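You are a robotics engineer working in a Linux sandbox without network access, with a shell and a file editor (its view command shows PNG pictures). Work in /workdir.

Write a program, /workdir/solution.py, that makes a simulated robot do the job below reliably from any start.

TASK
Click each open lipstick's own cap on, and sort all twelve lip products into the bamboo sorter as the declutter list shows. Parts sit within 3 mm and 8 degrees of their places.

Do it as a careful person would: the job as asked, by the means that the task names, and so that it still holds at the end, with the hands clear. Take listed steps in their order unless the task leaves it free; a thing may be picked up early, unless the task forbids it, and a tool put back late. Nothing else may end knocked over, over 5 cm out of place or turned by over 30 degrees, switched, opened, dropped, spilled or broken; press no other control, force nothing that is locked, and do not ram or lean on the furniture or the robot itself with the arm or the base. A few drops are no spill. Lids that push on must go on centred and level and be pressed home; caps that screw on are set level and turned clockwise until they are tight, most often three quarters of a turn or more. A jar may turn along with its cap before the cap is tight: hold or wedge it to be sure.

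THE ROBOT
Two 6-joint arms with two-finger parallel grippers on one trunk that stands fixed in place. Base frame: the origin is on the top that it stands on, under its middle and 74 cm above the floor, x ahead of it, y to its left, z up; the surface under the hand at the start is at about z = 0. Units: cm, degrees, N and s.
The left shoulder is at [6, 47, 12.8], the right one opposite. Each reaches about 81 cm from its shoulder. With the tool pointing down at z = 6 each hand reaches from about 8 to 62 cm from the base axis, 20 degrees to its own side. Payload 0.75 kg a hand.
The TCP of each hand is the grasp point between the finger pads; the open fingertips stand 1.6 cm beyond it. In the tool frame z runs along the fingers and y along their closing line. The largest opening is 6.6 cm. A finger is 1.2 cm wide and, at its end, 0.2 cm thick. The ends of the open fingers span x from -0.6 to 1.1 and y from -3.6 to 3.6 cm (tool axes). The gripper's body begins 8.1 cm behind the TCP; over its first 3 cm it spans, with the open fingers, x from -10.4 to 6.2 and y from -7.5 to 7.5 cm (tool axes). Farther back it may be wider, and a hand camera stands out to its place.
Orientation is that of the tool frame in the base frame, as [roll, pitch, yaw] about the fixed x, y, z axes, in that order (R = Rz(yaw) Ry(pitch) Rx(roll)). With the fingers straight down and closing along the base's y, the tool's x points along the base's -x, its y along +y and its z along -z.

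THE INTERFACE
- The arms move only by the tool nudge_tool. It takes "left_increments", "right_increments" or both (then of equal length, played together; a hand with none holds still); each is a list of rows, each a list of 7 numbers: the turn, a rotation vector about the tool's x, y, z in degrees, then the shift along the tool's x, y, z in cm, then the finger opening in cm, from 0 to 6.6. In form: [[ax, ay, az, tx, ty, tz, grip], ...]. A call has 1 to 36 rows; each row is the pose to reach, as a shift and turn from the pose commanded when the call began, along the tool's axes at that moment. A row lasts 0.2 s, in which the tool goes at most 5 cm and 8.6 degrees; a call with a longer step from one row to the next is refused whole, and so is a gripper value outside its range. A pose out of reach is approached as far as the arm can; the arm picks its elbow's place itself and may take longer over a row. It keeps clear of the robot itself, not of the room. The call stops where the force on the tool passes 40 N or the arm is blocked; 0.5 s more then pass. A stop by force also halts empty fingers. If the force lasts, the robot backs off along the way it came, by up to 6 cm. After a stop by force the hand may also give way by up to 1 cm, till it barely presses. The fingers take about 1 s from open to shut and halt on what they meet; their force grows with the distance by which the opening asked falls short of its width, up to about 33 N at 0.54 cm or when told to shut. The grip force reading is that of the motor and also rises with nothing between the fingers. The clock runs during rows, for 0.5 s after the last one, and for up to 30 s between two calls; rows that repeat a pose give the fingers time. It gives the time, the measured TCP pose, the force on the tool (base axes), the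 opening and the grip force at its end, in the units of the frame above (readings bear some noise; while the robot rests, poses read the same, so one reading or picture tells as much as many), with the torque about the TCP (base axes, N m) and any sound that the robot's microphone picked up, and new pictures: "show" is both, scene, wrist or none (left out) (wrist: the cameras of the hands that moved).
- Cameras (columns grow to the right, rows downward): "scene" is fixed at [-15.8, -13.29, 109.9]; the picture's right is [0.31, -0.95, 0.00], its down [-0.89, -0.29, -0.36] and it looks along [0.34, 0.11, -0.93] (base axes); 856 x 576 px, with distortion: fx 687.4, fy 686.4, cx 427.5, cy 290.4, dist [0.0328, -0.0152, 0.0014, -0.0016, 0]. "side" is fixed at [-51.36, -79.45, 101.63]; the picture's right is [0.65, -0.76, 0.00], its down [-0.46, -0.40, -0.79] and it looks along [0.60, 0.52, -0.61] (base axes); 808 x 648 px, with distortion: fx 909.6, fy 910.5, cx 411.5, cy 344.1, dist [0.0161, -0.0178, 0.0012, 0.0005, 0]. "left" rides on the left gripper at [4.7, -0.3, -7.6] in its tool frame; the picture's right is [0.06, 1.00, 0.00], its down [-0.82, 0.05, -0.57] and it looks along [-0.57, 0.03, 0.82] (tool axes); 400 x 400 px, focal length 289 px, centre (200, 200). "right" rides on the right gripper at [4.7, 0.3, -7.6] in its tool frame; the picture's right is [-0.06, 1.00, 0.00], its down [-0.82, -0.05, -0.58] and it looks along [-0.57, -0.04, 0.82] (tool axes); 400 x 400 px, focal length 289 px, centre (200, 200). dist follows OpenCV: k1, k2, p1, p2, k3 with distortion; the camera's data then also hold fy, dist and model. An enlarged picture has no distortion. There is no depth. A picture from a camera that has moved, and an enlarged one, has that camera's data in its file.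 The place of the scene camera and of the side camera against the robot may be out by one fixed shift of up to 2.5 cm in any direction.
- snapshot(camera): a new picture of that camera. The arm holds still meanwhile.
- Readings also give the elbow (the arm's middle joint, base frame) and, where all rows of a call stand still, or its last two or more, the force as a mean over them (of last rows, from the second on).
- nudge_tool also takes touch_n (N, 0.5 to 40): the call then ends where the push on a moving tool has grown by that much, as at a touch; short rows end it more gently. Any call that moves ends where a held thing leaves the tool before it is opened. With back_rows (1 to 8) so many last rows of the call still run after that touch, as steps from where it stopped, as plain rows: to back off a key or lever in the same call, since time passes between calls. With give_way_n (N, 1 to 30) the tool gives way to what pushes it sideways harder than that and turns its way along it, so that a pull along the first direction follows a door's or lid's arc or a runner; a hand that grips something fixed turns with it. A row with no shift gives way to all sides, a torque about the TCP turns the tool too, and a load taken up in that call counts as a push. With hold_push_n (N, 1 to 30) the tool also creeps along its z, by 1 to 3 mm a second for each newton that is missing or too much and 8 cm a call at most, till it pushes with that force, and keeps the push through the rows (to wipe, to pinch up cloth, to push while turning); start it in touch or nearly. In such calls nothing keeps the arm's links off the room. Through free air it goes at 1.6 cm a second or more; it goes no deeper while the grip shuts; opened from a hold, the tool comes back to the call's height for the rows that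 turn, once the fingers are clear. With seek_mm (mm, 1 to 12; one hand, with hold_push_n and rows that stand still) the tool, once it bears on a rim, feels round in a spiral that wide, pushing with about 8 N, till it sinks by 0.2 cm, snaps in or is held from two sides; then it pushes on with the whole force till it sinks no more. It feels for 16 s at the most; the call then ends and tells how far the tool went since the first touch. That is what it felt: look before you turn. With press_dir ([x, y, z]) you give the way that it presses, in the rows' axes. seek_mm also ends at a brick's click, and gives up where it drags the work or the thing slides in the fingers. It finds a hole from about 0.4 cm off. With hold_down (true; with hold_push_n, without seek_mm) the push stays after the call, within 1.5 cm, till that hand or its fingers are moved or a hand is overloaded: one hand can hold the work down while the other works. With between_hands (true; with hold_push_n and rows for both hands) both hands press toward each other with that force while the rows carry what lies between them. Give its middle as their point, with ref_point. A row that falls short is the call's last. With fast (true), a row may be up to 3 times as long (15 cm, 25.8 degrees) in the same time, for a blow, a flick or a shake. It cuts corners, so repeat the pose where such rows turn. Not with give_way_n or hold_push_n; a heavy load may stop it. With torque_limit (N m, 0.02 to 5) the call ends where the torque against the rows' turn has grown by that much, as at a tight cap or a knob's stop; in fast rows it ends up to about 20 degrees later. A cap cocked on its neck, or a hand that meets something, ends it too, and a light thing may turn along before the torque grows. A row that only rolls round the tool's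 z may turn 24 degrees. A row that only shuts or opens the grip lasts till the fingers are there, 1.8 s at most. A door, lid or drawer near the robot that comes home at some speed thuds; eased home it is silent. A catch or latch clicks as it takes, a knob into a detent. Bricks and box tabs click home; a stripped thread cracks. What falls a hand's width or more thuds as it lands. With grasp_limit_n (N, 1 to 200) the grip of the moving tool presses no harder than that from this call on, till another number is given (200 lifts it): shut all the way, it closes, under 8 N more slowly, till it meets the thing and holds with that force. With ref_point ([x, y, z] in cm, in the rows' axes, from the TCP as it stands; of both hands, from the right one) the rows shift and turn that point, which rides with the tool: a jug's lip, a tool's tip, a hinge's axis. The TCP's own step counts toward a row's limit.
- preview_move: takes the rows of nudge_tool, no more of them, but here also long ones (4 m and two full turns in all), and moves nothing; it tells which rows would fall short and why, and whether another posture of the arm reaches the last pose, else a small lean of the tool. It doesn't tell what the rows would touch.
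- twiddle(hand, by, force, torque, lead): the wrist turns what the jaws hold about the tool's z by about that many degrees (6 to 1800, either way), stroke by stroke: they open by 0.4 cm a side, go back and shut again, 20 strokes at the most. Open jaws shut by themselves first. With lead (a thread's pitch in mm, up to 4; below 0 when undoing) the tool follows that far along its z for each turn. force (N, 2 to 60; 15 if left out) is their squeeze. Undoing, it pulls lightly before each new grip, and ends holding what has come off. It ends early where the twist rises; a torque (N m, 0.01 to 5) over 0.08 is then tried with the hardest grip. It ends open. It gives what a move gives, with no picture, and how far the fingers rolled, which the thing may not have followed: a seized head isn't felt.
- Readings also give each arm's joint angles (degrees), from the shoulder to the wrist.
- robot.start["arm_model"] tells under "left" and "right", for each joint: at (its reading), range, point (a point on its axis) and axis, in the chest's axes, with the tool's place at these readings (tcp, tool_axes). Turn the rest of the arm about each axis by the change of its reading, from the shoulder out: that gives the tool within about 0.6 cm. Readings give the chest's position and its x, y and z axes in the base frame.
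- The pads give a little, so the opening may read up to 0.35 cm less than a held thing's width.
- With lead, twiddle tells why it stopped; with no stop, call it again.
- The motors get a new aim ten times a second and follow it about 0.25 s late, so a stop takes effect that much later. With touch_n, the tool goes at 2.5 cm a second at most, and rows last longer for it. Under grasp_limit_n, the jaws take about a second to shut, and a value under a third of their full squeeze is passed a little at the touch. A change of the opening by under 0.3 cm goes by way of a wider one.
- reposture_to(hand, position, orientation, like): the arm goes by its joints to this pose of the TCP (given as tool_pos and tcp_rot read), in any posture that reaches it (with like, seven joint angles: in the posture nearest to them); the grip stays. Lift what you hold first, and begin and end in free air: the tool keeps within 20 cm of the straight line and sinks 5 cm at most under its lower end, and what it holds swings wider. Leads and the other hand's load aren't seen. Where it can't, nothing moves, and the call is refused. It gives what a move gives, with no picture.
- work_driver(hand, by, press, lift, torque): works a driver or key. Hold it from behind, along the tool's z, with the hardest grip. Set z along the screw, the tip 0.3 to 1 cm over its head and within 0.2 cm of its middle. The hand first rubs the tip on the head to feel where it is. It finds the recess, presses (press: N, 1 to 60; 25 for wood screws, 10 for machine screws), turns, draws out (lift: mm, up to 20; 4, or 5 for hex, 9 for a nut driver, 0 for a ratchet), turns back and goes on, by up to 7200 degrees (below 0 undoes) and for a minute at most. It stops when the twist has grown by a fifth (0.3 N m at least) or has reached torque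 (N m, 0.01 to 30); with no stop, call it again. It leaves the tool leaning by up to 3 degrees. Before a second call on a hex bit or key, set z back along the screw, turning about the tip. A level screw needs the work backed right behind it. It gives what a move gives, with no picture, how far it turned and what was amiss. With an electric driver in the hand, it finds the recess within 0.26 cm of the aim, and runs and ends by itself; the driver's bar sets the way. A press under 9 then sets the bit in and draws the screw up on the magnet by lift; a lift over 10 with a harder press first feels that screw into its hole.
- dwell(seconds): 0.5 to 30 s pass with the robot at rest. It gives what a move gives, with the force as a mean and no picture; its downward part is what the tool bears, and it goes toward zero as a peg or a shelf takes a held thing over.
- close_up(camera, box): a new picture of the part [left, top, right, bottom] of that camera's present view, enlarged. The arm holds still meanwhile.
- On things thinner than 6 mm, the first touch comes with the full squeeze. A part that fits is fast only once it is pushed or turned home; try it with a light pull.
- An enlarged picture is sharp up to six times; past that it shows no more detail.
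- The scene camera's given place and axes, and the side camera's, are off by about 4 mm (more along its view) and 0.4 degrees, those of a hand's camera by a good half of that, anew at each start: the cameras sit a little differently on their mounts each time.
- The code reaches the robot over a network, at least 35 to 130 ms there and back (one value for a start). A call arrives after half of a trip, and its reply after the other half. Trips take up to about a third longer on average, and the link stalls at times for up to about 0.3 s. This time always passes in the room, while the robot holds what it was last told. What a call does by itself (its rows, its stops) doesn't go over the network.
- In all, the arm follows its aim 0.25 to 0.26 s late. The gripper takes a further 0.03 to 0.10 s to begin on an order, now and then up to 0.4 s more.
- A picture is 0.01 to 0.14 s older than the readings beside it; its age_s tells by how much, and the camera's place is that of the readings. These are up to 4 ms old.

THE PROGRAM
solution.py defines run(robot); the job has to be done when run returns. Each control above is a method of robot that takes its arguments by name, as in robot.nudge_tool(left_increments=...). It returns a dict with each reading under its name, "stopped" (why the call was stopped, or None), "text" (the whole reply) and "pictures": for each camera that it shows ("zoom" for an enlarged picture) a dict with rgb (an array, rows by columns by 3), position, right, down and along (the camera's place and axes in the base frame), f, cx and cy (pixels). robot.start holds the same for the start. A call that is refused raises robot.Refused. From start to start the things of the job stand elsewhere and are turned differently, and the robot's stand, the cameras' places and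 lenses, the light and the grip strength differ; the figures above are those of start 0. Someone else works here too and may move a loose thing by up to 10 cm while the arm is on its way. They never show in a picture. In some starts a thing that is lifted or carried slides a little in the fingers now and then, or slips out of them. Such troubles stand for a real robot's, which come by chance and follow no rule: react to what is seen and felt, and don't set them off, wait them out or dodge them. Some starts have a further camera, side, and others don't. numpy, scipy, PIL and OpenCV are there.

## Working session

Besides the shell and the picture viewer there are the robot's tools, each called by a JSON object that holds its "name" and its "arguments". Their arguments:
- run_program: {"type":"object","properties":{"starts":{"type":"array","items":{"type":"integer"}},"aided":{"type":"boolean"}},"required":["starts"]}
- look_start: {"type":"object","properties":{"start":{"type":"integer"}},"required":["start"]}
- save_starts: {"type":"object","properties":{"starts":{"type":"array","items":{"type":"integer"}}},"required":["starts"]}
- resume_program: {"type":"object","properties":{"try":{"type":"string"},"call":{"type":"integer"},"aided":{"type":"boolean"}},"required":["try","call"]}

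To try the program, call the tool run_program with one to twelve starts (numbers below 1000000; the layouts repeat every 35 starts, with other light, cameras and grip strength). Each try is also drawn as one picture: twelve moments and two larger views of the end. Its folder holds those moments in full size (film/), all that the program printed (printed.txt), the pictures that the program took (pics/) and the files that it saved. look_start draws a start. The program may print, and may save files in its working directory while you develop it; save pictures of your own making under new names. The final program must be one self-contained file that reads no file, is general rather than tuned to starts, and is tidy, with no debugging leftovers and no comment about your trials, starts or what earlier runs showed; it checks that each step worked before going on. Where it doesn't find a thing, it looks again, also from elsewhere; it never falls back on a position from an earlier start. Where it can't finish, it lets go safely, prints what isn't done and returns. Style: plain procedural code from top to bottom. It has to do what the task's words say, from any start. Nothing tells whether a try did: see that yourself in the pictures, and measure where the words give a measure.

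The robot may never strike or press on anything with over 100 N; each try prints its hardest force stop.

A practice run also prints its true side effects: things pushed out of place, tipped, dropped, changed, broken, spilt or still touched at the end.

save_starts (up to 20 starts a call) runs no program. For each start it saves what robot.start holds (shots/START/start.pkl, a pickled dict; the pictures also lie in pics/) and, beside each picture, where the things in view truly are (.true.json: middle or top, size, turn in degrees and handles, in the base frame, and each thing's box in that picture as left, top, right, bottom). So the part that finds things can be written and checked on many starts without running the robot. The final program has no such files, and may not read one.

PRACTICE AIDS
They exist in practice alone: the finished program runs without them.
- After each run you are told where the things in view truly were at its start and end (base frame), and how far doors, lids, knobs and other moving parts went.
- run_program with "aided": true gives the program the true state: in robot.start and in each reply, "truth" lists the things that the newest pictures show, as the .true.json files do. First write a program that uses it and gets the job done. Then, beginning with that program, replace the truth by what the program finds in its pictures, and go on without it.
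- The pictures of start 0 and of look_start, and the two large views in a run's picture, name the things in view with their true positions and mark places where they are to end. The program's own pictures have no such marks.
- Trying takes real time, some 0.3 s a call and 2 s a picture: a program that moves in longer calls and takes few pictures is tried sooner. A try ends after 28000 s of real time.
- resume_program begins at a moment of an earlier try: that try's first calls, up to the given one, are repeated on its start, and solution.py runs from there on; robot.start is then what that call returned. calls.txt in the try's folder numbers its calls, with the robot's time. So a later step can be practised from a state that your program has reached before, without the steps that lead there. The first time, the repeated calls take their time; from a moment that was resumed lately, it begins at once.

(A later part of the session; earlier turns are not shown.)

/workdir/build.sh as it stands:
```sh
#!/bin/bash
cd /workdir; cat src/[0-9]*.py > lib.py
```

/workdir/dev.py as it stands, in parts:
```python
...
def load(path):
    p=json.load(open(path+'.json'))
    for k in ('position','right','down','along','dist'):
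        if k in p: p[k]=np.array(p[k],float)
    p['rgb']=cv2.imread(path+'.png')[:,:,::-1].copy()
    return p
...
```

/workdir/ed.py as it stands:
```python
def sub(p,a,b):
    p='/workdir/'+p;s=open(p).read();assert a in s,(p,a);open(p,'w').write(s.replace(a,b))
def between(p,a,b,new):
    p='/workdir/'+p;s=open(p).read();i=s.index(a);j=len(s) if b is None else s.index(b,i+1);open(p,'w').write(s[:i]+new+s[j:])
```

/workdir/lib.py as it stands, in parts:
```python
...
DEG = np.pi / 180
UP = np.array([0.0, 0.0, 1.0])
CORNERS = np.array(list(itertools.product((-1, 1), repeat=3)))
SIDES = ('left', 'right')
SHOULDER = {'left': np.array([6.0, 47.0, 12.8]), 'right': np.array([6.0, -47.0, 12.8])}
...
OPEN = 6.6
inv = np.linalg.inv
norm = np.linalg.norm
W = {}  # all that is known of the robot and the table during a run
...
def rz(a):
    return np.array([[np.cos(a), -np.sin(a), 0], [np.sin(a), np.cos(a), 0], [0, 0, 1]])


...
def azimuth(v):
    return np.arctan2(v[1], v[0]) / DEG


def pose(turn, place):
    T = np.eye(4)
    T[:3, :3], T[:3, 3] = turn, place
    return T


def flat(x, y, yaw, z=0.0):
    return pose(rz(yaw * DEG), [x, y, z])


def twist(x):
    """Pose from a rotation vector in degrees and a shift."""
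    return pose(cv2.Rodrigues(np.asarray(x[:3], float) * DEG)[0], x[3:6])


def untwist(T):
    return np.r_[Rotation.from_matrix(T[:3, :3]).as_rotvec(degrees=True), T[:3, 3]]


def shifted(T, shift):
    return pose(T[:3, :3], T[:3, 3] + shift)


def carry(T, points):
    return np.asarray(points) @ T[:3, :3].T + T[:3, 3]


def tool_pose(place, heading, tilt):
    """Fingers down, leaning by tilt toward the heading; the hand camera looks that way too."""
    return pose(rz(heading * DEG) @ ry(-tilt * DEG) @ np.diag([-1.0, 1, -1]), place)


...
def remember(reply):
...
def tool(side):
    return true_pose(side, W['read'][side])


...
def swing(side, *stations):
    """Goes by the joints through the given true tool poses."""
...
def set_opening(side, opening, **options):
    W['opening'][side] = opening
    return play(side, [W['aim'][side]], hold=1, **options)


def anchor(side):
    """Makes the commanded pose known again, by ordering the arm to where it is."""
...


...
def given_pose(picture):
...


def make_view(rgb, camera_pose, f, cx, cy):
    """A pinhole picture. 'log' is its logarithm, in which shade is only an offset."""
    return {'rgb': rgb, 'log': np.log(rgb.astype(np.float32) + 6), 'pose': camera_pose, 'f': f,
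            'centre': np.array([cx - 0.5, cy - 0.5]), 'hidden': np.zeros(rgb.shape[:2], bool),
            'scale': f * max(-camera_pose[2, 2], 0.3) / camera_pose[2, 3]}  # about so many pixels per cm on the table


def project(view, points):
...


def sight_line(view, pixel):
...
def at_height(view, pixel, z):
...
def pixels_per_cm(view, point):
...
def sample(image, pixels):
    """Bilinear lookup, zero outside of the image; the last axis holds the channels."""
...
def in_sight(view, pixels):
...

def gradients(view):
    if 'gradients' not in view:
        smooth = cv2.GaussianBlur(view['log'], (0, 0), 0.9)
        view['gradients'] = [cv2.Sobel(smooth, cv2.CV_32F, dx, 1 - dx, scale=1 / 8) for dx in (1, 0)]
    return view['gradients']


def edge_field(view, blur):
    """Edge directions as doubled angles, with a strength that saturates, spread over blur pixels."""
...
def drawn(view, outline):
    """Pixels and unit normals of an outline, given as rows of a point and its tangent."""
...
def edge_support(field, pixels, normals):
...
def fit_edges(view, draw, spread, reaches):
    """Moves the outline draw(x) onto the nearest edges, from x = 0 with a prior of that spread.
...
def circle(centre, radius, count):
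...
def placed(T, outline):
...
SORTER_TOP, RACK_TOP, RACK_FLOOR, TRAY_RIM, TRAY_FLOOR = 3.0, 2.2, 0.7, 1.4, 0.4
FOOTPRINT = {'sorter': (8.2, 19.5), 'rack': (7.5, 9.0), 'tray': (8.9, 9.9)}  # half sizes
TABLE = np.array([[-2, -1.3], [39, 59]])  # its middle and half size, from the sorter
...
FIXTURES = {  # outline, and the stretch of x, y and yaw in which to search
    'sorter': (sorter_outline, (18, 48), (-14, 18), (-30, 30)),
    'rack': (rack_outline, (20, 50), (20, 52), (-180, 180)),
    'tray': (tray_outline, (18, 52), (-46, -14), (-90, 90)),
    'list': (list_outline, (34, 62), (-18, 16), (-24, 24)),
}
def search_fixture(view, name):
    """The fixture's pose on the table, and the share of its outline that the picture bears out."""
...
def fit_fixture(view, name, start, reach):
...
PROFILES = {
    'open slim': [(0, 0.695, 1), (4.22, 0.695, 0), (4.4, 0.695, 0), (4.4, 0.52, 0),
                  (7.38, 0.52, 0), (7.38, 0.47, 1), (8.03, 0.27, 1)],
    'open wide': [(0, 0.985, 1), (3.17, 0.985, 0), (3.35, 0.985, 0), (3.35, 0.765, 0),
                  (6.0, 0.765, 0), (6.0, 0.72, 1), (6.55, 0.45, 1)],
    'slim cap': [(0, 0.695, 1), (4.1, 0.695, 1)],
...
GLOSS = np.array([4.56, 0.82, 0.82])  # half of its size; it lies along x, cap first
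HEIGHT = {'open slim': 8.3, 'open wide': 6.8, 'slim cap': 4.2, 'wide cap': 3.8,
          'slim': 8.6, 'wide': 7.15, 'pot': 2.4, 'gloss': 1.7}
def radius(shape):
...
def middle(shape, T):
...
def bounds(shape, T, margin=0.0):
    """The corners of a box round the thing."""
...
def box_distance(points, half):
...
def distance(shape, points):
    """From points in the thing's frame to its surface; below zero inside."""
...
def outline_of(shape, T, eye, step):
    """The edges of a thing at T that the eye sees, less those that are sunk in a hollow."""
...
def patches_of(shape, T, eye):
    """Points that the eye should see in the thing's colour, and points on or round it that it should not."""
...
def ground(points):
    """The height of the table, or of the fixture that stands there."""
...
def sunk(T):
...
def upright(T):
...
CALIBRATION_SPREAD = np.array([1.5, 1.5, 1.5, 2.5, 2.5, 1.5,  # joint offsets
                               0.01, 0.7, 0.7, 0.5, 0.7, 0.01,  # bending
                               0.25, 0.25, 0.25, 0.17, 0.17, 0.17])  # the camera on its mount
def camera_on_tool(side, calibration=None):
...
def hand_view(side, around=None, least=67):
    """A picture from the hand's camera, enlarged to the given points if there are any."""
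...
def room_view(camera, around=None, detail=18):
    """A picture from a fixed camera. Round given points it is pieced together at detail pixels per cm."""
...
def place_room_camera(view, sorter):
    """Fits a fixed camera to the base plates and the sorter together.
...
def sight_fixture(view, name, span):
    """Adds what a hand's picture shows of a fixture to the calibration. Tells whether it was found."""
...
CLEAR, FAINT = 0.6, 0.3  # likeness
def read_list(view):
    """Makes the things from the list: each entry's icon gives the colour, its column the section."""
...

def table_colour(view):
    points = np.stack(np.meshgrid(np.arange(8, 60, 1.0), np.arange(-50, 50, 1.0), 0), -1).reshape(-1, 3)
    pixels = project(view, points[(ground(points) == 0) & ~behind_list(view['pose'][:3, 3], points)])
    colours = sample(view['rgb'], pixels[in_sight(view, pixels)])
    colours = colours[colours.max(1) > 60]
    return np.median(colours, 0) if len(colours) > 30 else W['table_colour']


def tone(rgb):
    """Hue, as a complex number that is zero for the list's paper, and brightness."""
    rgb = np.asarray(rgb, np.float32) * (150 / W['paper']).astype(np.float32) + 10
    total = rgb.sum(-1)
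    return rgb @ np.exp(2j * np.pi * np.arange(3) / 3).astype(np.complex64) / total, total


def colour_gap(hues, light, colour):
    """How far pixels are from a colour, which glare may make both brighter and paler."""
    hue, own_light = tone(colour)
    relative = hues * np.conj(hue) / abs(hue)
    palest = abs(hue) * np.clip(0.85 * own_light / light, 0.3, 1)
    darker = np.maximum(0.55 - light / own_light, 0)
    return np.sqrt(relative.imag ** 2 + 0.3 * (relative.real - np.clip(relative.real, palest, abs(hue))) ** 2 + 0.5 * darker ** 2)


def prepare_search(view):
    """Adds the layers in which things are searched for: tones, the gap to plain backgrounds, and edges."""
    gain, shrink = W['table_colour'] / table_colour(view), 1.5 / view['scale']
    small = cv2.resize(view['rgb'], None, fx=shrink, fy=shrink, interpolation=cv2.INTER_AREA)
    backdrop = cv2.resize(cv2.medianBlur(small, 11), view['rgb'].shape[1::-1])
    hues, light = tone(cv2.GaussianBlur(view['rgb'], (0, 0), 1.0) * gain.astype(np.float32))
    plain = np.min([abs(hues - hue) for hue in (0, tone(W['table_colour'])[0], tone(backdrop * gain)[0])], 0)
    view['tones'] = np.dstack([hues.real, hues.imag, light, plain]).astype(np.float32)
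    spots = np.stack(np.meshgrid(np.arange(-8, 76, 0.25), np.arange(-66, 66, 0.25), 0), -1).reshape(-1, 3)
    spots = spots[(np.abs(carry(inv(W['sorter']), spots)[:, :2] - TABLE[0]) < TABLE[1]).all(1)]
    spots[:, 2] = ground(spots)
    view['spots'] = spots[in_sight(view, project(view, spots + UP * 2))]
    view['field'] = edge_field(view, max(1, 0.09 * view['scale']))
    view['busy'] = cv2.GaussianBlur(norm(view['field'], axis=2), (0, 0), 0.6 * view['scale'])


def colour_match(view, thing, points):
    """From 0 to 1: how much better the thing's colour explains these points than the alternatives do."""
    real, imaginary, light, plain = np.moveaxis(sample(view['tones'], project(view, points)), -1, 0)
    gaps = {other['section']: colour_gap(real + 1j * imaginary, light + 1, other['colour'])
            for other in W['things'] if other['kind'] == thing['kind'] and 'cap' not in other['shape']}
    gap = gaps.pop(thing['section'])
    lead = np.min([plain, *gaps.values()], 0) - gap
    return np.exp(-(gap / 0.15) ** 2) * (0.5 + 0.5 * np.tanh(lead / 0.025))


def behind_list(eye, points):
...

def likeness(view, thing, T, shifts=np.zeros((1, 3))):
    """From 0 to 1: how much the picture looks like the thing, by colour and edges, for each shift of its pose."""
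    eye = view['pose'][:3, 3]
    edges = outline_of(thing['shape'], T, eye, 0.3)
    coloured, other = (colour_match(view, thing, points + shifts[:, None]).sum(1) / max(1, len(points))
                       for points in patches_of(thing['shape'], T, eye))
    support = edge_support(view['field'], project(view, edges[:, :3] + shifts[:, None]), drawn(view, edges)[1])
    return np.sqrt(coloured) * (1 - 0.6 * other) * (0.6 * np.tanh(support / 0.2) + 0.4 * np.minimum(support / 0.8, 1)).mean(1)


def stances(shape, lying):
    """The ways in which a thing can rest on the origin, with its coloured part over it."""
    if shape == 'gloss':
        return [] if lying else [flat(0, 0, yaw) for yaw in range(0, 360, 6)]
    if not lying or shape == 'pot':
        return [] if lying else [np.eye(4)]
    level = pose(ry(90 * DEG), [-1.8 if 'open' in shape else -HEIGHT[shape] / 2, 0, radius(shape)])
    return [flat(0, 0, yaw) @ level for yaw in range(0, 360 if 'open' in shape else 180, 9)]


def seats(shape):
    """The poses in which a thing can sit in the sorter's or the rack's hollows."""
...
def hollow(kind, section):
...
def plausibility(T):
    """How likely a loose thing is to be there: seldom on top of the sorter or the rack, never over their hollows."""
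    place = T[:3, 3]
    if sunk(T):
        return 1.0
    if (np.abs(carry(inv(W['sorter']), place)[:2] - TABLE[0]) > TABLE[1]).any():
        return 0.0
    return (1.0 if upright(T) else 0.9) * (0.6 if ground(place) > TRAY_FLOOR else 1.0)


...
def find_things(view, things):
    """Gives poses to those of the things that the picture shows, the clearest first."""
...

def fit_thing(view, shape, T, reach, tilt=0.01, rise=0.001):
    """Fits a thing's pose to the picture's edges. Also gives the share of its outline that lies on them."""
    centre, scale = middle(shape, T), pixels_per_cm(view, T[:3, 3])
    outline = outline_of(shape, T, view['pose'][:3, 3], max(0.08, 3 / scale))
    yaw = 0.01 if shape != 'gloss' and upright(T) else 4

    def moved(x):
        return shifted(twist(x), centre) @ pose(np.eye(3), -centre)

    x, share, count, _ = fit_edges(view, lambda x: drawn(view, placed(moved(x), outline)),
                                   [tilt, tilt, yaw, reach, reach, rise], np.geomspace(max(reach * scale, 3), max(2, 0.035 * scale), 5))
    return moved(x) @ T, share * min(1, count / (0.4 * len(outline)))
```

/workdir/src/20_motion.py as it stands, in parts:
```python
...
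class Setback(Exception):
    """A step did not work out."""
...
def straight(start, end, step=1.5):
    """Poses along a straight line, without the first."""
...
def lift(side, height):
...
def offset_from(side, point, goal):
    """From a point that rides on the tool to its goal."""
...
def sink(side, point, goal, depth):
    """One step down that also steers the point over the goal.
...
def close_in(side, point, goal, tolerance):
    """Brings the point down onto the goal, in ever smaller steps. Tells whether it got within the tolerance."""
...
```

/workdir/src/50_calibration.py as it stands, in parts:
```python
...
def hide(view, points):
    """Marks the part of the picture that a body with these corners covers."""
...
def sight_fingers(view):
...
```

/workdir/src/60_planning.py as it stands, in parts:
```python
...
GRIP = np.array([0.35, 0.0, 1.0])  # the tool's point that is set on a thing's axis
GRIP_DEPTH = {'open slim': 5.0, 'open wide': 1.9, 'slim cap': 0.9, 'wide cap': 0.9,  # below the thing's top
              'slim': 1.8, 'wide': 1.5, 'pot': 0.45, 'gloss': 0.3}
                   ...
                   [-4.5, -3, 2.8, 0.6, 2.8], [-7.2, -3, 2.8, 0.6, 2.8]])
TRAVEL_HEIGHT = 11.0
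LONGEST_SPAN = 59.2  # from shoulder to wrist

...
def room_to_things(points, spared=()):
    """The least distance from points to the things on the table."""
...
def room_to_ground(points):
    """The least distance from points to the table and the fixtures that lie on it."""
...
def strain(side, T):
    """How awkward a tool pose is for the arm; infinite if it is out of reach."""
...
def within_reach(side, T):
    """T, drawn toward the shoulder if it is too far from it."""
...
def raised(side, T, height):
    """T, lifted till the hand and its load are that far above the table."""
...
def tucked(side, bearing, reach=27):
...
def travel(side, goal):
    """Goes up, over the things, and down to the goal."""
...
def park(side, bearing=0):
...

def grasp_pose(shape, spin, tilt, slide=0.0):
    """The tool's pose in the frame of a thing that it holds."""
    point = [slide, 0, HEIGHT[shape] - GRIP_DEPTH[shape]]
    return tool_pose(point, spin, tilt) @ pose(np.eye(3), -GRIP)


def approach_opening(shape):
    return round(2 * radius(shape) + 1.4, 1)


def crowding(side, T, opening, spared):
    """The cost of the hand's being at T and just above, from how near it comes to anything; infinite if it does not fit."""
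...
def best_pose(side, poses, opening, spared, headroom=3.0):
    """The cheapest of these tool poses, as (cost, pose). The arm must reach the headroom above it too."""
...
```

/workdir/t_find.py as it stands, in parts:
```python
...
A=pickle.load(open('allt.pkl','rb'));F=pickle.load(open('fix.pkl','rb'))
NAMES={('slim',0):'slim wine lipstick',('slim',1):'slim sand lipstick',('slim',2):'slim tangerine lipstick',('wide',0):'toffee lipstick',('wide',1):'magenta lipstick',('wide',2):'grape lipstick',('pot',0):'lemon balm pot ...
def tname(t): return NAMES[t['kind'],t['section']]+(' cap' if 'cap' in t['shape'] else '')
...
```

```bash
cd /workdir; python3 - <<'E'
from ed import *
between('src/60_planning.py','def grasp_pose','def approach_opening','''def holds(thing):
    """The ways to hold a thing, each as its cost and the tool's pose in the thing's frame."""
    shape = thing['shape']
    tilts = TILTS if upright(thing['pose']) else LYING_TILTS
    slides = {0: 0, 2: 1.5, -2: 1.5} if shape == 'gloss' else {0: 0}
    return [(tilts[tilt] + slides[slide],
             tool_pose([slide, 0, HEIGHT[shape] - GRIP_DEPTH[shape]], 0, tilt) @ pose(np.eye(3), -GRIP))
            for tilt, slide in itertools.product(tilts, slides)]


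def spun(shape, T, hold):
    """The tool poses with this hold on a thing at T; they differ by turns that leave the thing looking the same."""
    return [T @ flat(0, 0, spin) @ hold for spin in range(0, 360, 180 if shape == 'gloss' else 12)]


''')
sub('src/60_planning.py',"TRAVEL_HEIGHT = 11.0\n","TILTS = {0: 0, 12: 0.3, 22: 1.0, 30: 2.0, 37: 3.5, -12: 1.0, -24: 3.0}  # and what each costs\nLYING_TILTS = {62: 0, 56: 0.5, 68: 0.5}\nTRAVEL_HEIGHT = 11.0\n")
open('src/60_planning.py','a').write('''

def plan_move(thing, goal, spared=()):
    """The best way to take a thing to the goal with one arm, as (cost, side, hold, tool pose for taking it)."""
    shape, best, spared = thing['shape'], (np.inf, None, None, None), (thing, *spared)
    for (cost, hold), side in itertools.product(sorted(holds(thing), key=lambda option: option[0]), SIDES):
        if cost < best[0]:
            cost += best_pose(side, spun(shape, goal, hold), approach_opening(shape) - 0.4, spared, 5.0)[0]
        if cost < best[0]:
            more, start = best_pose(side, spun(shape, thing['pose'], hold), approach_opening(shape), (thing,))
            best = min(best, (cost + more, side, hold, start), key=lambda option: option[0])
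    return best


def free_spots(thing, near):
    """Roomy places on the bare table, the best first."""
    ring = circle([0, 0, 1], 3.5 if thing['shape'] == 'gloss' else 1, 8)[:, :3]
    rated = []
    for x, y in itertools.product(np.arange(8, 56, 2.0), np.arange(-44, 45, 2.0)):
        points = ring + [x, y, 0]
        walls = norm(points[:, :2], axis=1).min() - 6
        room = min(room_to_things(points, (thing,)), room_to_ground(points + 0.0 * UP) if False else 9, walls)
        rated.append((room, x, y))
    return rated
''')
between('src/60_planning.py','def free_spots',None,'''def free_spots(thing, near):
    """Roomy places on the bare table, those near the given one first."""
    spots = np.stack(np.meshgrid(np.arange(8, 56, 1.5), np.arange(-44, 45, 1.5), 0), -1).reshape(-1, 3)
    gaps = [norm(spots, axis=1) - 7] + [norm(spots[:, :2] - SHOULDER[side][:2], axis=1) - 16 for side in SIDES]
    gaps += [box_distance(carry(inv(W[name]), spots), [*half, 9]) for name, half in FOOTPRINT.items()]
    gaps.append(box_distance(carry(inv(W['list']), spots) - [15, 0, 0], [20, 23, 9]))
    gaps += [distance(other['shape'], carry(inv(other['pose']), spots + UP)) - 1 for other in W['things']
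             if other is not thing and other['pose'] is not None]
    room = np.min(gaps, 0) - (GLOSS[0] - 0.5 if thing['shape'] == 'gloss' else radius(thing['shape']))
    costs, chosen = norm(spots[:, :2] - near, axis=1) + 5 * np.maximum(0, 3.5 - room), []
    for spot in spots[np.argsort(costs)][np.sort(np.where(room > 1.2, costs, np.inf)) < np.inf if False else room[np.argsort(costs)] > 1.2]:
        if len(chosen) < 6 and all(norm(spot - other) > 5 for other in chosen):
            chosen.append(spot)
    return [flat(x, y, yaw) for x, y, _ in chosen for yaw in ((90, 30, -30) if thing['shape'] == 'gloss' else (0,))]


def plan_stopover(thing, goal, spared=()):
    """The best place to put a thing down on its way to the goal, as (cost, place)."""
    best = (np.inf, None)
    near = np.array([W['sorter'][0, 3] - 12, 0]) if upright(thing['pose']) else thing['pose'][:2, 3]
    spots = free_spots(thing, near)
    if thing['shape'] == 'slim' and upright(thing['pose']):
        spots = [T for T in seats('slim') if room_to_things(carry(T, [2 * UP]), (thing,)) > 0.3][:3] + spots
    for rank, spot in enumerate(spots):
        cost = 0.15 * rank + (2 if thing['shape'] == 'slim' and not sunk(spot) else 0)
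        if cost < best[0]:
            cost += plan_move(thing, spot)[0]
        if cost < best[0] and goal is not None:
            start, thing['pose'] = thing['pose'], spot
            cost += plan_move(thing, goal, spared)[0]
            thing['pose'] = start
        best = min(best, (cost, spot), key=lambda option: option[0])
    return best
''')
sub('src/60_planning.py',"""    for spot in spots[np.argsort(costs)][np.sort(np.where(room > 1.2, costs, np.inf)) < np.inf if False else room[np.argsort(costs)] > 1.2]:""","""    for spot in spots[room > 1.2][np.argsort(costs[room > 1.2])]:""")

# finding: tones apart from the search, likeness aware of what is hidden, general fit
between('src/55_finding.py','def table_colour','def tone','''def table_colour(view):
    """The bare table's colour in the picture, or None if too little of it shows."""
    height, width = view['hidden'].shape
    pixels = np.stack(np.meshgrid(np.linspace(3, width - 4, 50), np.linspace(3, height - 4, 50)), -1).reshape(-1, 2)
    low, high = at_height(view, pixels, 0), at_height(view, pixels, SORTER_TOP)
    bare = on_table(low) & (ground(low) + ground(high) == 0) & ~behind_list(view['pose'][:3, 3], low)
    colours = sample(view['rgb'], pixels[bare & in_sight(view, pixels) & (sight_line(view, pixels)[:, 2] < 0)])
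    colours = colours[colours.max(1) > 60]
    return np.median(colours, 0) if len(colours) > 300 else None


def on_table(points):
    return (np.abs(carry(inv(W['sorter']), points)[..., :2] - TABLE[0]) < TABLE[1]).all(-1)


def note_colour_cast(view):
    colour = table_colour(view)
    if colour is not None:
        W['table_colours'].setdefault(view['camera'], []).append(colour)


''')
between('src/55_finding.py','def prepare_search','def colour_match','''def prepare_search(view):
    """Adds the layers in which things are searched for: tones, the gap to plain backgrounds, and edges."""
    colours = W['table_colours']
    reference, usual = colours['scene'][0], np.median(colours.get(view['camera'], colours['scene']), 0)
    present = table_colour(view)
    gain = reference / usual * (1 if present is None else np.clip(usual.sum() / present.sum(), 0.6, 1.6))
    shrink = max(1.5 / view['scale'], 0.04)
    small = cv2.resize(view['rgb'], None, fx=shrink, fy=shrink, interpolation=cv2.INTER_AREA)
    backdrop = cv2.resize(cv2.medianBlur(small, 11), view['rgb'].shape[1::-1])
    hues, light = tone(cv2.GaussianBlur(view['rgb'], (0, 0), 1.0) * gain.astype(np.float32))
    backdrops = (0, tone(reference)[0]) + (() if view['camera'] in SIDES else (tone(backdrop * gain)[0],))
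    plain = np.min([abs(hues - hue) for hue in backdrops], 0)
    view['tones'] = np.dstack([hues.real, hues.imag, light, plain]).astype(np.float32)
    view['field'] = edge_field(view, max(1, 0.09 * view['scale']))


''')
between('src/55_finding.py','def likeness','def stances','''def likeness(view, thing, T, shifts=np.zeros((1, 3))):
    """From 0 to 1: how much the picture looks like the thing, by colour and edges, for each shift of its pose."""
    def mean_in_sight(values, points):
        seen = in_sight(view, project(view, points))
        return (values * seen).sum(1) / np.maximum(seen.sum(1), 0.35 * seen.shape[1] + 1)

    eye = view['pose'][:3, 3]
    edges = outline_of(thing['shape'], T, eye, 0.3)
    coloured, other = (mean_in_sight(colour_match(view, thing, points + shifts[:, None]), points + shifts[:, None])
                       for points in patches_of(thing['shape'], T, eye))
    points = edges[:, :3] + shifts[:, None]
    support = edge_support(view['field'], project(view, points), drawn(view, edges)[1])
    outlined = mean_in_sight(0.6 * np.tanh(support / 0.2) + 0.4 * np.minimum(support / 0.8, 1), points)
    return np.sqrt(coloured) * (1 - 0.6 * other) * outlined


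''')
sub('src/55_finding.py',"""    if (np.abs(carry(inv(W['sorter']), place)[:2] - TABLE[0]) > TABLE[1]).any():
        return 0.0
""","")
sub('src/55_finding.py',"seldom on top of the sorter or the rack, never over their hollows.","seldom lying, or on top of the sorter or the rack.")
sub('src/55_finding.py',"""    prepare_search(view)
    for stage""","""    prepare_search(view)
    view['busy'] = cv2.GaussianBlur(norm(view['field'], axis=2), (0, 0), 0.6 * view['scale'])
    spots = np.stack(np.meshgrid(np.arange(-8, 76, 0.25), np.arange(-66, 66, 0.25), 0), -1).reshape(-1, 3)
    spots[:, 2] = ground(spots)
    view['spots'] = spots[on_table(spots) & in_sight(view, project(view, spots + 2 * UP))]
    for stage""")
between('src/55_finding.py','def fit_thing',None,'''def fit_shape(view, shape, T, frame, spread, reach):
    """Fits a pose to the picture's edges, by turns and shifts in a frame. Also gives the share of the outline on them."""
    scale = pixels_per_cm(view, middle(shape, T))
    for reaches in (np.geomspace(max(reach * scale, 3), max(2, 0.05 * scale), 4), [max(2, 0.05 * scale), max(2, 0.035 * scale)]):
        if len(reaches) == 4:
            start, x = T, np.zeros(6)
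        outline = placed(inv(frame), outline_of(shape, T, view['pose'][:3, 3], max(0.06, 3 / scale)))
    return T


def fit_thing(view, shape, T, reach):
    """Fits the pose of a thing that rests on something."""
    yaw = 0.01 if shape != 'gloss' and upright(T) else 4
    return fit_shape(view, shape, T, pose(np.eye(3), middle(shape, T)), [0.01, 0.01, yaw, reach, reach, 0.001], reach)
''')
between('src/55_finding.py','def fit_shape','def fit_thing','''def fit_shape(view, shape, T, frame, spread, reach):
    """Fits a pose to the picture's edges, by turns and shifts in a frame. Also gives the share of the outline on them."""
    scale = pixels_per_cm(view, middle(shape, T))
    outline = placed(inv(frame), outline_of(shape, T, view['pose'][:3, 3], max(0.06, 3 / scale)))
    x, share, count, _ = fit_edges(view, lambda x: drawn(view, placed(frame @ twist(x), outline)), spread,
                                   np.geomspace(max(reach * scale, 3), max(2, 0.035 * scale), 5))
    return frame @ twist(x) @ inv(frame) @ T, share * min(1, count / (0.3 * len(outline)))


''')
sub('src/30_vision.py',"""            'scale': f * max(-camera_pose[2, 2], 0.3) / camera_pose[2, 3]}""","""            'scale': f * max(-camera_pose[2, 2], 0.3) / camera_pose[2, 3]}""")
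E
cat > src/70_handling.py <<'E'


# ---------------------------------------------------------------------------
# Taking, setting down and capping
# ---------------------------------------------------------------------------

GRIP_FORCE = 22


def trace(*words):
    pass


def look_at(side, points, least=67):
    """A hand's picture round these points, in which other things in front of them are masked."""
    view, held = hand_view(side, points, least), W['held'][side]
    view['scale'] = pixels_per_cm(view, np.mean(points, 0))
    view['bare'] = view['hidden'].copy()
    if held:
        hide(view, casing(held['shape'], view['tool'] @ held['in_hand'], 0.08))
    return view


def casing(shape, T, margin):
    """Points round a thing whose hull just covers it."""
    if shape == 'gloss':
        return bounds(shape, T, margin)
    return carry(T, np.vstack([circle([0, 0, z], radius(shape) + margin, 16)[:, :3] for z in (-margin, HEIGHT[shape] + margin)]))


def locate(side, thing, span):
    """Finds a thing anew with the hand's camera, within span of where it should be."""
    shape, T = thing['shape'], thing['pose']
    view = look_at(side, bounds(shape, T, span + 0.8))
    prepare_search(view)
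    steps = np.linspace(-span, span, 21)
    shifts = np.stack(np.meshgrid(steps, steps, 0), -1).reshape(-1, 3)
    centre = middle(shape, T)
    yaws = (0, -5, 5, 180, 175, 185) if shape == 'gloss' else (0,) if upright(T) else (0, -8, 8, -16, 16)
    starts = []
    for yaw in yaws:
        turned = pose(rz(yaw * DEG), centre) @ pose(np.eye(3), -centre) @ T
        scores = likeness(view, thing, turned, shifts) * (1 - 0.1 * (norm(shifts, axis=1) / span) ** 2)
        starts.append((scores.max(), shifted(turned, shifts[scores.argmax()])))
    fits = [fit_thing(view, shape, start, 0.15) for _, start in sorted(starts, key=lambda item: -item[0])[:3]]
    score, share, T = max(((likeness(view, thing, T)[0], share, T) for T, share in fits), key=lambda fit: fit[0] + fit[1])
    trace('locate', thing, view, T, score, share)
    if score < FAINT or share < 0.4:
        forget(thing)
        raise Setback(f"{thing['name']} is not where it was")
    thing.update(pose=T, score=max(score, CLEAR))


def forget(thing):
    thing['refuted'].append(thing['pose'][:3, 3])
    thing['pose'] = None


def sight_held(side):
    """Finds how the thing sits in the fingers. It may have slid or swung in them."""
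    thing = W['held'][side]
    shape = thing['shape']
    if W['width'][side] < 2 * radius(shape) - 0.6:
        raise Setback(f"{thing['name']} is not in the fingers")
    view = hand_view(side, bounds(shape, tool(side) @ thing['in_hand'], 0.7))
    view['scale'] = pixels_per_cm(view, middle(shape, view['tool'] @ thing['in_hand']))
    prepare_search(view)
    frame, spread = view['tool'] @ pose(np.eye(3), GRIP), [0.7, 4, 0.7, 0.2, 0.06, 0.2]
    T, share = fit_shape(view, shape, view['tool'] @ thing['in_hand'], frame, spread, 0.2)
    if share < 0.7:
        steps = np.arange(-1.5, 1.6, 0.15)
        shifts = np.stack(np.meshgrid(steps, 0, steps), -1).reshape(-1, 3) @ frame[:3, :3].T
        starts = []
        for angle in range(-28, 29, 7):
            swung = frame @ twist([0, angle, 0, 0, 0, 0]) @ inv(frame) @ view['tool'] @ thing['in_hand']
            scores = likeness(view, thing, swung, shifts)
            starts.append((scores.max(), shifted(swung, shifts[scores.argmax()])))
        fits = [fit_shape(view, shape, start, frame, spread, 0.2) for _, start in sorted(starts, key=lambda item: -item[0])[:3]]
        T, share = max([(T, share + 0.05)] + fits, key=lambda fit: fit[1])
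    trace('held', thing, view, T, likeness(view, thing, T)[0], share)
    if share < 0.35:
        raise Setback(f"{thing['name']} cannot be made out in the fingers")
    thing['in_hand'] = inv(view['tool']) @ T


def nearest_pose(side, poses):
    return max(poses, key=lambda T: np.trace(T[:3, :3].T @ tool(side)[:3, :3]))


def turn_to(side, T, height):
    """Comes down to that height over T afresh if the tool is not turned like it."""
    for _ in range(2):
        if norm(untwist(inv(tool(side)) @ T)[:3]) > 1.3:
            top, low = (within_reach(side, shifted(T, h * UP)) for h in (height + 2, height))
            swing(side, [*straight(tool(side), top), top, *straight(top, low, 0.7)])


def take(side, thing, hold, start):
    """Picks a thing up with the planned hold, and lifts it clear."""
    shape = thing['shape']
    clear_away(side)
    W['opening'][side] = approach_opening(shape)
    travel(side, raised(side, start, TRAVEL_HEIGHT - 1))
    locate(side, thing, 1.4)
    goal = nearest_pose(side, spun(shape, thing['pose'], hold))
    if crowding(side, goal, approach_opening(shape), (thing,)) == np.inf:
        raise Setback(f"the hand does not fit round {thing['name']}")
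    height = GRIP_DEPTH[shape] + 1.8 if upright(thing['pose']) else 3.0
    swing(side, [within_reach(side, T) for T in straight(tool(side), shifted(goal, (height + 1) * UP))])
    sink(side, GRIP, carry(goal, GRIP), 0.8)
    locate(side, thing, 0.5)
    goal = nearest_pose(side, spun(shape, thing['pose'], hold))
    if not close_in(side, GRIP, carry(goal, GRIP), 0.12):
        raise Setback(f"the {side} hand does not get to {thing['name']}")
    trace('grip', untwist(inv(goal) @ tool(side)))
    set_opening(side, 0, grasp_limit_n=GRIP_FORCE)
    trace('width', W['width'][side])
    if abs(W['width'][side] + 0.1 - 2 * radius(shape)) > 0.55:
        set_opening(side, approach_opening(shape))
        raise Setback(f"the fingers did not close on {thing['name']}")
    in_hand = inv(tool(side)) @ thing['pose']
    in_hand[1, 3] -= carry(in_hand @ hold, GRIP)[1] if False else carry(in_hand, [0, 0, HEIGHT[shape] - GRIP_DEPTH[shape]])[1]
    thing.update(in_hand=in_hand, pose=None)
    W['held'][side] = thing
    lift(side, 3.0)
    sight_held(side)


def clear_away(side):
    """Parks the other arm, unless it is out of the way already."""
    other = SIDES[side == 'left']
    if abs(tool(other)[1, 3]) < 38 or tool(other)[2, 3] < 18:
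        park(other)


def carry_over(side, goal, height, spared=()):
    """Brings the held thing, turned as it is to be, to that height over its goal."""
    thing = W['held'][side]
    cost, T = best_pose(side, spun(thing['shape'], goal, inv(thing['in_hand'])), approach_opening(thing['shape']) - 0.4, spared, height)
    if cost == np.inf:
        raise Setback(f"{thing['name']} cannot be brought to its place as it is held")
    travel(side, shifted(T, height * UP))
    for _ in range(3):
        sight_held(side)
        now = tool(side) @ thing['in_hand']
        turn = correction(thing['shape'], now, goal)
        trace('askew', turn)
        if norm(turn) < (0.8 if thing['shape'] == 'gloss' else 1.5):
            break
        T = pose(twist([*turn, 0, 0, 0])[:3, :3] @ now[:3, :3], goal[:3, 3] + height * UP) @ inv(thing['in_hand'])
        top = within_reach(side, shifted(T, 1.5 * UP))
        swing(side, [*straight(tool(side), top), top, *straight(top, T, 0.7)])


def correction(shape, now, goal):
    """The turn, as a rotation vector in degrees, that a thing lacks to sit as at its goal."""
    if shape == 'gloss':
        return min((untwist(goal @ flat(0, 0, spin) @ inv(now))[:3] for spin in (0, 180)), key=norm)
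    return np.cross(now[:3, 2], goal[:3, 2]) / DEG


def sight_hollow(side, goal):
    """The goal in the sorter or rack, as this arm sees it from here."""
    name = 'sorter' if ground(goal[:3, 3]) == SORTER_TOP else 'rack'
    mouth = goal[:3, 3] * [1, 1, 0] + ground(goal[:3, 3]) * UP
    view = look_at(side, mouth + CORNERS * [6, 6, 0])
    for thing in W['things']:
        if thing['pose'] is not None and norm(thing['pose'][:3, 3] - mouth) < 20:
            hide(view, casing(thing['shape'], thing['pose'], 0.15))
    outline = placed(pose(np.eye(3), -mouth) @ W[name], FIXTURES[name][0](0.15))
    outline = outline[norm(outline[:, :3], axis=1) < 11]
    start = pose(np.eye(3), mouth)
    x, share, count, _ = fit_edges(view, lambda x: drawn(view, placed(start @ twist(x), outline)), [0.1, 0.1, 0.5, 0.3, 0.3, 0.05],
                                   np.geomspace(0.4 * view['scale'], 2.5, 6))
    trace('hollow', view, placed(start @ twist(x), outline), x, share, count)
    return start @ twist(x) @ inv(start) @ goal if share > 0.45 and count > 60 else goal


def push_down(side, point, goal, step):
    """Sinks the point to the goal's height, or till it bears on something. Gives the height that is left."""
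    short = 0.0
    for _ in range(25):
        height = -offset_from(side, point, goal)[2]
        if height < 0.06 or short > 0.55:
            break
        depth = min(step, height + 0.03)
        sink(side, point, goal, depth)
        sunk_by = height + offset_from(side, point, goal)[2]
        short = max(0.0, short + 0.75 * depth - sunk_by) if sunk_by < 0.5 * depth else 0.0
        trace('push', offset_from(side, point, goal), short)
    return -offset_from(side, point, goal)[2]


def let_go(side, T):
    """Opens the fingers, notes the thing at T, and draws the hand up off it."""
    thing, W['held'][side] = W['held'][side], None
    thing['pose'] = T
    set_opening(side, approach_opening(thing['shape']) - 0.4)
    swing(side, [within_reach(side, T) for T in straight(tool(side), shifted(tool(side), (GRIP_DEPTH[thing['shape']] + 2.5) * UP), 0.8)])


def set_down(side, goal):
    """Puts the held thing on the table or into a hollow."""
    thing, depth = W['held'][side], ground(goal[:3, 3]) - goal[2, 3]
    carry_over(side, goal, depth + 2.5)
    aim = sight_hollow(side, goal) if sunk(goal) else goal
    for attempt in range(4):
        foot = thing['in_hand'][:3, 3]
        close_in(side, foot, aim[:3, 3] + (depth + 0.3) * UP, 0.06 if sunk(goal) else 0.3)
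        trace('mouth', offset_from(side, foot, aim[:3, 3] + depth * UP), correction(thing['shape'], tool(side) @ thing['in_hand'], aim))
        left = push_down(side, foot, aim[:3, 3], 0.35)
        if left < max(0.45 * depth, 0.3):
            return let_go(side, goal if sunk(goal) else level(tool(side) @ thing['in_hand']))
        lift(side, 2.5)
        sight_held(side)
        aim = sight_hollow(side, goal) if sunk(goal) else goal
    raise Setback(f"{thing['name']} does not go into its place")


def level(T):
    return flat(T[0, 3], T[1, 3], azimuth(T[:, 0]), ground(T[:3, 3]))


def move(thing, goal):
    cost, side, hold, start = plan_move(thing, goal)
    trace('plan', thing, cost, side, hold, start)
    take(side, thing, hold, start)
    set_down(side, goal)
    locate(side, thing, 0.6)


def cap_seat(lipstick):
    """Where the cap is when it is on."""
    return lipstick['pose'] @ flat(0, 0, 0, PROFILES[lipstick['shape']][2][0])


def put_cap_on(lipstick):
    cap = lipstick['cap']
    cost, side, hold, start = plan_move(cap, cap_seat(lipstick), (lipstick,))
    trace('plan', cap, cost, side, hold, start)
    take(side, cap, hold, start)
    length = HEIGHT[lipstick['shape']] - PROFILES[lipstick['shape']][2][0]
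    carry_over(side, cap_seat(lipstick), length + 2.5, (lipstick,))
    locate(side, lipstick, 1.2)
    close_in(side, cap['in_hand'][:3, 3], carry(cap_seat(lipstick), (length + 1.0) * UP), 0.1)
    sight_held(side)
    locate(side, lipstick, 0.3)
    foot, seat = cap['in_hand'][:3, 3], cap_seat(lipstick)
    close_in(side, foot, carry(seat, (length - 0.1) * UP), 0.05)
    trace('tip', offset_from(side, foot, carry(seat, length * UP)), correction(cap['shape'], tool(side) @ cap['in_hand'], seat))
    return side
E
sed -i 's/carry(in_hand @ hold, GRIP)\[1\] if False else //' src/70_handling.py
cat > src/80_job.py <<'E'


# ---------------------------------------------------------------------------
# The job
# ---------------------------------------------------------------------------

def begin(robot):
    pictures = robot.start['pictures']
    W.update(robot=robot, read={}, width={}, things=[], table_colours={}, opening=dict.fromkeys(SIDES, OPEN),
             held=dict.fromkeys(SIDES), sightings={side: [] for side in SIDES},
             calibration={side: np.zeros(len(CALIBRATION_SPREAD)) for side in SIDES})
    remember(robot.start)
    W['aim'] = dict(W['read'])
    W['mount'] = {side: inv(W['read'][side]) @ given_pose(pictures[side]) for side in SIDES}
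    W['room_pose'] = {camera: given_pose(pictures[camera]) for camera in ('scene', 'side') if camera in pictures}
    W['lens'] = {camera: {'f': picture['f'], 'centre': np.array([picture['cx'], picture['cy']]),
                          'size': np.array(picture['rgb'].shape[1::-1])} for camera, picture in pictures.items()}
    for side in SIDES:
        anchor(side)
        swing(side, [tucked(side, 0 if side == 'left' else -15)])


def table_view(camera):
    return room_view(camera, [[x, y, z] for x in (-4, 66) for y in (-60, 60) for z in (0, 7)], 16)


def find_fixtures():
    view = room_view('scene')
    view['pose'], W['sorter'] = place_room_camera(view, search_fixture(view, 'sorter')[0])
    W['room_pose']['scene'] = view['pose']
    for name in ('rack', 'tray', 'list'):
        W[name] = search_fixture(view, name)[0]
    view = table_view('scene')
    view['pose'], W['sorter'] = place_room_camera(view, W['sorter'])
    W['room_pose']['scene'] = view['pose']
    for name in ('rack', 'tray', 'list'):
        W[name] = fit_fixture(view, name, W[name], 6)[0]
    note_colour_cast(view)
    return view


def calibrate_arm(side):
    """Looks at the sorter from several postures, to learn where hand and camera truly are."""
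    sign, found = 1 if side == 'left' else -1, 0
    W['opening'][side] = 4.0
    for u, v, z, heading, tilt in ((-3, 14, 18, 80, 5), (-6, 11, 15, 35, 0), (1, 10, 15, 125, -5),
                                   (-2, 17, 14, 85, 25), (-9, 13, 20, 10, 0), (-3, 6, 15, 75, 15)):
        T = tool_pose(carry(W['sorter'], [u, sign * v, z]), -sign * heading, tilt)
        if strain(side, T) == np.inf or crowding(side, T, 4.0, ()) > 0:
            continue
        travel(side, T)
        view = hand_view(side)
        if found < 2:
            sight_fingers(view)
            view['pose'] = tool(side) @ camera_on_tool(side)
        found += sight_fixture(view, 'sorter', 4 if found else 11)
        note_colour_cast(dict(view, pose=tool(side) @ camera_on_tool(side)))
        trace('calibration', side, found, W['calibration'][side])
    if side == 'left':
        for heading, shift in ((10, (-4, 0, 17)), (-70, (-1, 4, 17))):
            T = tool_pose(W['rack'][:3, 3] + shift, heading, 0)
            if strain(side, T) < np.inf and crowding(side, T, 4.0, ()) == 0:
                travel(side, T)
                found += sight_fixture(hand_view(side), 'rack', 4)
                trace('calibration', side, found, W['calibration'][side])
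    park(side)
E
cat > exp.py <<'E'
from lib import *
import lib, pickle, time, os
np.set_printoptions(linewidth=220,suppress=True,precision=2)
LOG=open('log.txt','w');T0=time.time();N=[0,0];LAST={}
NAMES={('slim',0):'wine',('slim',1):'sand',('slim',2):'tangerine',('wide',0):'toffee',('wide',1):'magenta',('wide',2):'grape',('pot',0):'lemon',('pot',1):'blueberry',('pot',2):'lime',('gloss',0):'aqua',('gloss',1):'ruby',('gloss',2):'amber'}
def short(t): return NAMES[t['kind'],t['section']]+'C'*('cap' in t['shape'])
def by(n): return next(t for t in W['things'] if short(t)==n)
def log(*a): print(f'[{N[1]}|{time.time()-T0:.0f}]',*[f'{x:.2f}' if isinstance(x,(float,np.floating)) else x for x in a],file=LOG,flush=True)
def keep(v,name): pickle.dump({k:x for k,x in v.items() if k not in('log','gradients','tones','field','busy','spots')},open(name+'.pkl','wb'))
def picture(name,view,pts):
    im=view['rgb'].copy();im[view['hidden']]=im[view['hidden']]//2+[60,0,60]
    for u in project(view,pts):
        if np.abs(u).max()<9000: cv2.circle(im,(int((u[0]+.5)*16),int((u[1]+.5)*16)),11,(0,255,255),-1,cv2.LINE_AA,4)
    os.makedirs('d',exist_ok=True);cv2.putText(im,f'{N[1]} {name}',(3,14),0,.5,(255,255,0));cv2.imwrite(f'd/{N[1]:04d}.jpg',im[:,:,::-1]);keep(view,f'd/{N[1]:04d}')
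def trace(what,*a):
    if what in('locate','held'):
        t,view,T,score,share=a;view['T']=T;view['thing']={k:x for k,x in t.items() if k!='cap'};picture(f'{what} {short(t)} {score:.2f} {share:.2f}',view,outline_of(t['shape'],T,view['pose'][:3,3],.15)[:,:3])
        log(what,short(t),score,share,*((T[:3,3],'moved',T[:3,3]-t['pose'][:3,3]) if what=='locate' else ('change',untwist(pose(np.eye(3),-GRIP)@inv(view['tool'])@T@inv(t['in_hand'])@pose(np.eye(3),GRIP)))))
    elif what=='hollow': picture('hollow',a[0],a[1][:,:3]);log(what,*a[2:])
    elif what=='plan':
        t,cost,side,hold,start=a;log('== plan',short(t),cost,side,*(() if hold is None else ('tilt',np.arcsin(hold[0,2])/DEG,'heading',azimuth(-start[:,0]),start[:3,3])))
    else: log(what,*a)
lib.trace=trace
_call=lib.call
def call(name,**k):
    N[1]+=1;r=_call(name,**k);LAST.clear();LAST.update(r)
    if r.get('stopped') or r.get('sound') or r.get('sounds'): log('!!',name,r.get('stopped'),r.get('sound'),r.get('sounds'))
    return r
lib.call=call
def save(name='W'): pickle.dump((N[1],{k:v for k,v in W.items() if k!='robot'}),open(name+'.pkl','wb'));log('saved',name)
def resume(robot,path):
    N[1],w=pickle.load(open('/workdir/runs/'+path,'rb'));W.update(w);W['robot']=robot;remember(robot.start)
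def setup(robot):
    begin(robot);v=find_fixtures();read_list(v);find_things(v,W['things'])
    log(*[f"{short(t)}:{t.get('score',0):.2f}" for t in W['things']])
    for s in SIDES: calibrate_arm(s)
    save()
E
cat > solution.py <<'E'
import sys; sys.path.insert(0,'/workdir')
from exp import *
def run(robot):
    setup(robot)
E
./build.sh; python3 -c "import lib"
```

```text
(no output)
```

{"name": "run_program", "arguments": {"starts": [0]}}

```text
start 0: the program ran to its end; ended at 135 s after 44 calls; force stops 0; side effects: none; picture: runs/013_start0/film.png
truly, at the start (base frame, cm): slim wine lipstick middle [35.6, 28.4, 4.8], turned -90.0 degrees; slim sand lipstick middle [35.6, 37.6, 4.8], turned -90.0 degrees; slim tangerine lipstick middle [30.4, 33.0, 4.8], turned -90.0 degrees; toffee lipstick middle [17.7, 10.8, 3.4], turned 48.0 degrees; magenta lipstick middle [13.7, 2.3, 3.4], turned -98.0 degrees; grape lipstick middle [52.8, 23.8, 3.4], turned -66.0 degrees; lemon balm pot middle [47.5, -47.5, 1.2], turned -102.0 degrees; blueberry balm pot middle [36.7, -41.9, 1.6], turned -96.0 degrees; lime balm pot middle [18.4, -27.7, 1.2], turned 84.0 degrees; square aqua gloss middle [32.2, -28.2, 1.3], turned 148.0 degrees; square ruby gloss middle [43.3, -34.8, 0.9], turned -92.0 degrees; square amber gloss middle [16.5, -18.1, 0.9], turned -110.0 degrees; slim wine lipstick cap middle [31.2, 41.8, 2.1], turned -115.0 degrees; slim sand lipstick cap middle [20.9, 25.2, 2.1], turned -24.0 degrees; slim tangerine lipstick cap middle [41.6, 9.5, 2.1], turned -146.0 degrees; toffee lipstick cap middle [14.8, 19.7, 1.9], turned -140.0 degrees
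truly, at the end (base frame, cm): slim wine lipstick middle [35.6, 28.4, 4.8], turned -90.0 degrees; slim sand lipstick middle [35.6, 37.6, 4.8], turned -90.0 degrees; slim tangerine lipstick middle [30.4, 33.0, 4.8], turned -90.0 degrees; toffee lipstick middle [17.7, 10.8, 3.4], turned 48.0 degrees; magenta lipstick middle [13.7, 2.3, 3.4], turned -98.0 degrees; grape lipstick middle [52.8, 23.8, 3.4], turned -66.0 degrees; lemon balm pot middle [47.5, -47.5, 1.2], turned -102.0 degrees; blueberry balm pot middle [36.7, -41.9, 1.6], turned -96.0 degrees; lime balm pot middle [18.4, -27.7, 1.2], turned 84.0 degrees; square aqua gloss middle [32.2, -28.2, 1.3], turned 148.0 degrees; square ruby gloss middle [43.3, -34.8, 0.9], turned -92.0 degrees; square amber gloss middle [16.5, -18.1, 0.9], turned -110.0 degrees; slim wine lipstick cap middle [31.2, 41.8, 2.1], turned -115.0 degrees; slim sand lipstick cap middle [20.9, 25.2, 2.1], turned -24.0 degrees; slim tangerine lipstick cap middle [41.6, 9.5, 2.1], turned -146.0 degrees; toffee lipstick cap middle [14.8, 19.7, 1.9], turned -140.0 degrees
```

```bash
cd /workdir; cat runs/013_start0/log.txt; cat > offl.py <<'E'
import os,sys
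os.makedirs('/tmp/o',exist_ok=True);os.chdir('/tmp/o');sys.path.insert(0,'/workdir')
from exp import *
import exp
exp.LOG=sys.stdout
def load(p): W.update(pickle.load(open('/workdir/runs/'+p,'rb'))[1])
def desc(p):
    cost,side,hold,start=p
    return 'none' if hold is None else f'{cost:.1f} {side} tilt {np.arcsin(hold[0,2])/DEG:.0f} hd {azimuth(-start[:,0]):.0f}'
E
cat > t5.py <<'E'
from offl import *
load('013_start0/W.pkl')
for t in W['things']:
    t0=time.time()
    if 'open' in t['shape']: print(short(t['cap']),desc(plan_move(t['cap'],cap_seat(t),(t,))),f'{time.time()-t0:.1f}')
for t in W['things']:
    t0=time.time()
    if 'cap' not in t['shape']:
        t['shape']=t['kind'];g=hollow(t['kind'],t['section']);p=plan_move(t,g);print(short(t),desc(p),f'{time.time()-t0:.1f}')
        if p[0]>5: c,T=plan_stopover(t,g);print('  stop',c,None if T is None else T[:3,3],f'{time.time()-t0:.1f}')
E
python3 t5.py
```

```text
[14|86] wine:0.70 wineC:0.79 toffee:0.68 toffeeC:0.77 lemon:0.97 aqua:0.86 sand:0.44 sandC:0.57 magenta:0.80 magentaC:0.89 blueberry:0.93 ruby:0.71 tangerine:0.77 tangerineC:0.88 grape:0.76 grapeC:0.84 lime:0.95 amber:0.70
[16|132] calibration left 1 [ 0.03  0.06  0.09  1.09  1.13  0.14  0.    0.01  0.02  0.    0.01  0.   -0.02  0.   -0.05 -0.16  0.08  0.35  0.    0.    0.  ]
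[18|140] calibration left 2 [ 0.26  0.23 -0.14  0.76  1.42  0.54 -0.   -0.12  0.03 -0.   -0.09  0.   -0.05  0.19 -0.02 -0.2   0.08  0.36  0.01 -0.05 -0.  ]
[20|148] calibration left 3 [ 0.02  0.28  0.02  0.95  1.2   0.22 -0.   -0.32  0.05  0.11 -0.09 -0.    0.03  0.23 -0.02 -0.21  0.1   0.37  0.04 -0.01 -0.  ]
[22|156] calibration left 4 [-0.08  0.54 -0.11  0.91  1.36  0.14  0.   -0.47  0.02 -0.2  -0.42 -0.   -0.1   0.18 -0.03 -0.2   0.08  0.37  0.11  0.04 -0.01]
[24|163] calibration left 5 [-0.07  0.54 -0.13  0.9   1.41  0.16 -0.   -0.46  0.02 -0.2  -0.41 -0.   -0.12  0.21 -0.02 -0.2   0.08  0.37  0.12  0.03 -0.01]
[26|170] calibration left 6 [-0.03  0.46 -0.31  0.86  1.42  0.21 -0.   -0.37  0.2  -0.2  -0.26  0.   -0.14  0.18 -0.03 -0.19  0.07  0.37  0.12  0.02 -0.01]
[28|178] calibration left 7 [-0.34  0.41 -0.19  0.91  1.26 -0.13  0.   -0.45  0.26 -0.16 -0.31 -0.   -0.07  0.15 -0.04 -0.21  0.08  0.38  0.33  0.11 -0.01]
[30|185] calibration left 8 [-0.49  0.4  -0.13  0.9   1.2  -0.26  0.   -0.49  0.26 -0.14 -0.31  0.   -0.04  0.18 -0.03 -0.21  0.09  0.38  0.44  0.15 -0.01]
[33|199] calibration right 1 [-1.47 -0.4   0.01  2.88  1.34  0.08  0.   -0.2   0.   -0.05  0.06  0.   -0.04  0.49 -0.05 -0.01  0.01 -0.25  0.21 -0.11  0.  ]
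[35|205] calibration right 2 [-2.08 -0.13 -0.32  3.42  1.87 -1.17 -0.   -0.46  0.05 -0.01 -0.06  0.    0.03 -0.02 -0.07  0.09  0.01 -0.24  0.07  0.05  0.  ]
[37|212] calibration right 3 [-1.68 -0.27 -0.16  3.1   1.66 -0.62 -0.   -0.41  0.03  0.1  -0.09 -0.    0.12  0.   -0.07  0.08  0.05 -0.22  0.1  -0.02 -0.  ]
[39|217] calibration right 4 [-1.57 -0.17 -0.16  3.05  1.8  -0.53  0.   -0.52 -0.   -0.15  0.03  0.   -0.05  0.07 -0.05  0.07  0.01 -0.22  0.15 -0.   -0.01]
[41|225] calibration right 5 [-1.59 -0.07 -0.25  3.02  1.92 -0.55  0.   -0.51 -0.06 -0.14  0.09 -0.   -0.12  0.03 -0.06  0.08 -0.   -0.23  0.12 -0.01 -0.01]
[43|232] calibration right 6 [-1.54 -0.21 -0.24  3.11  1.89 -0.5  -0.   -0.42  0.03 -0.14  0.13  0.   -0.12  0.1  -0.04  0.06 -0.   -0.23  0.21 -0.02 -0.01]
[44|241] saved W
wineC 0.2 left tilt 0 hd -12 0.1
toffeeC 0.0 left tilt 0 hd -72 0.1
sandC 0.1 left tilt 0 hd -12 0.1
magentaC 1.2 left tilt -12 hd -12 0.7
tangerineC 0.3 left tilt 0 hd -60 0.1
grapeC 5.3 left tilt 30 hd 24 1.2
wine 0.0 left tilt 0 hd -36 0.1
toffee 0.1 left tilt 0 hd -72 0.1
lemon 2.3 right tilt 22 hd -0 0.6
aqua none 0.3
  stop inf None 7.0
sand 0.6 left tilt 12 hd -12 0.2
magenta 0.3 right tilt 12 hd 84 0.2
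blueberry 0.3 right tilt 0 hd 12 0.1
ruby none 0.4
  stop inf None 6.6
tangerine 3.5 left tilt 30 hd -60 0.6
grape none 0.6
  stop 5.090569185958858 [17.  -3.5  0. ] 6.4
lime 0.1 right tilt 0 hd 24 0.1
amber none 0.3
  stop inf None 4.2
```

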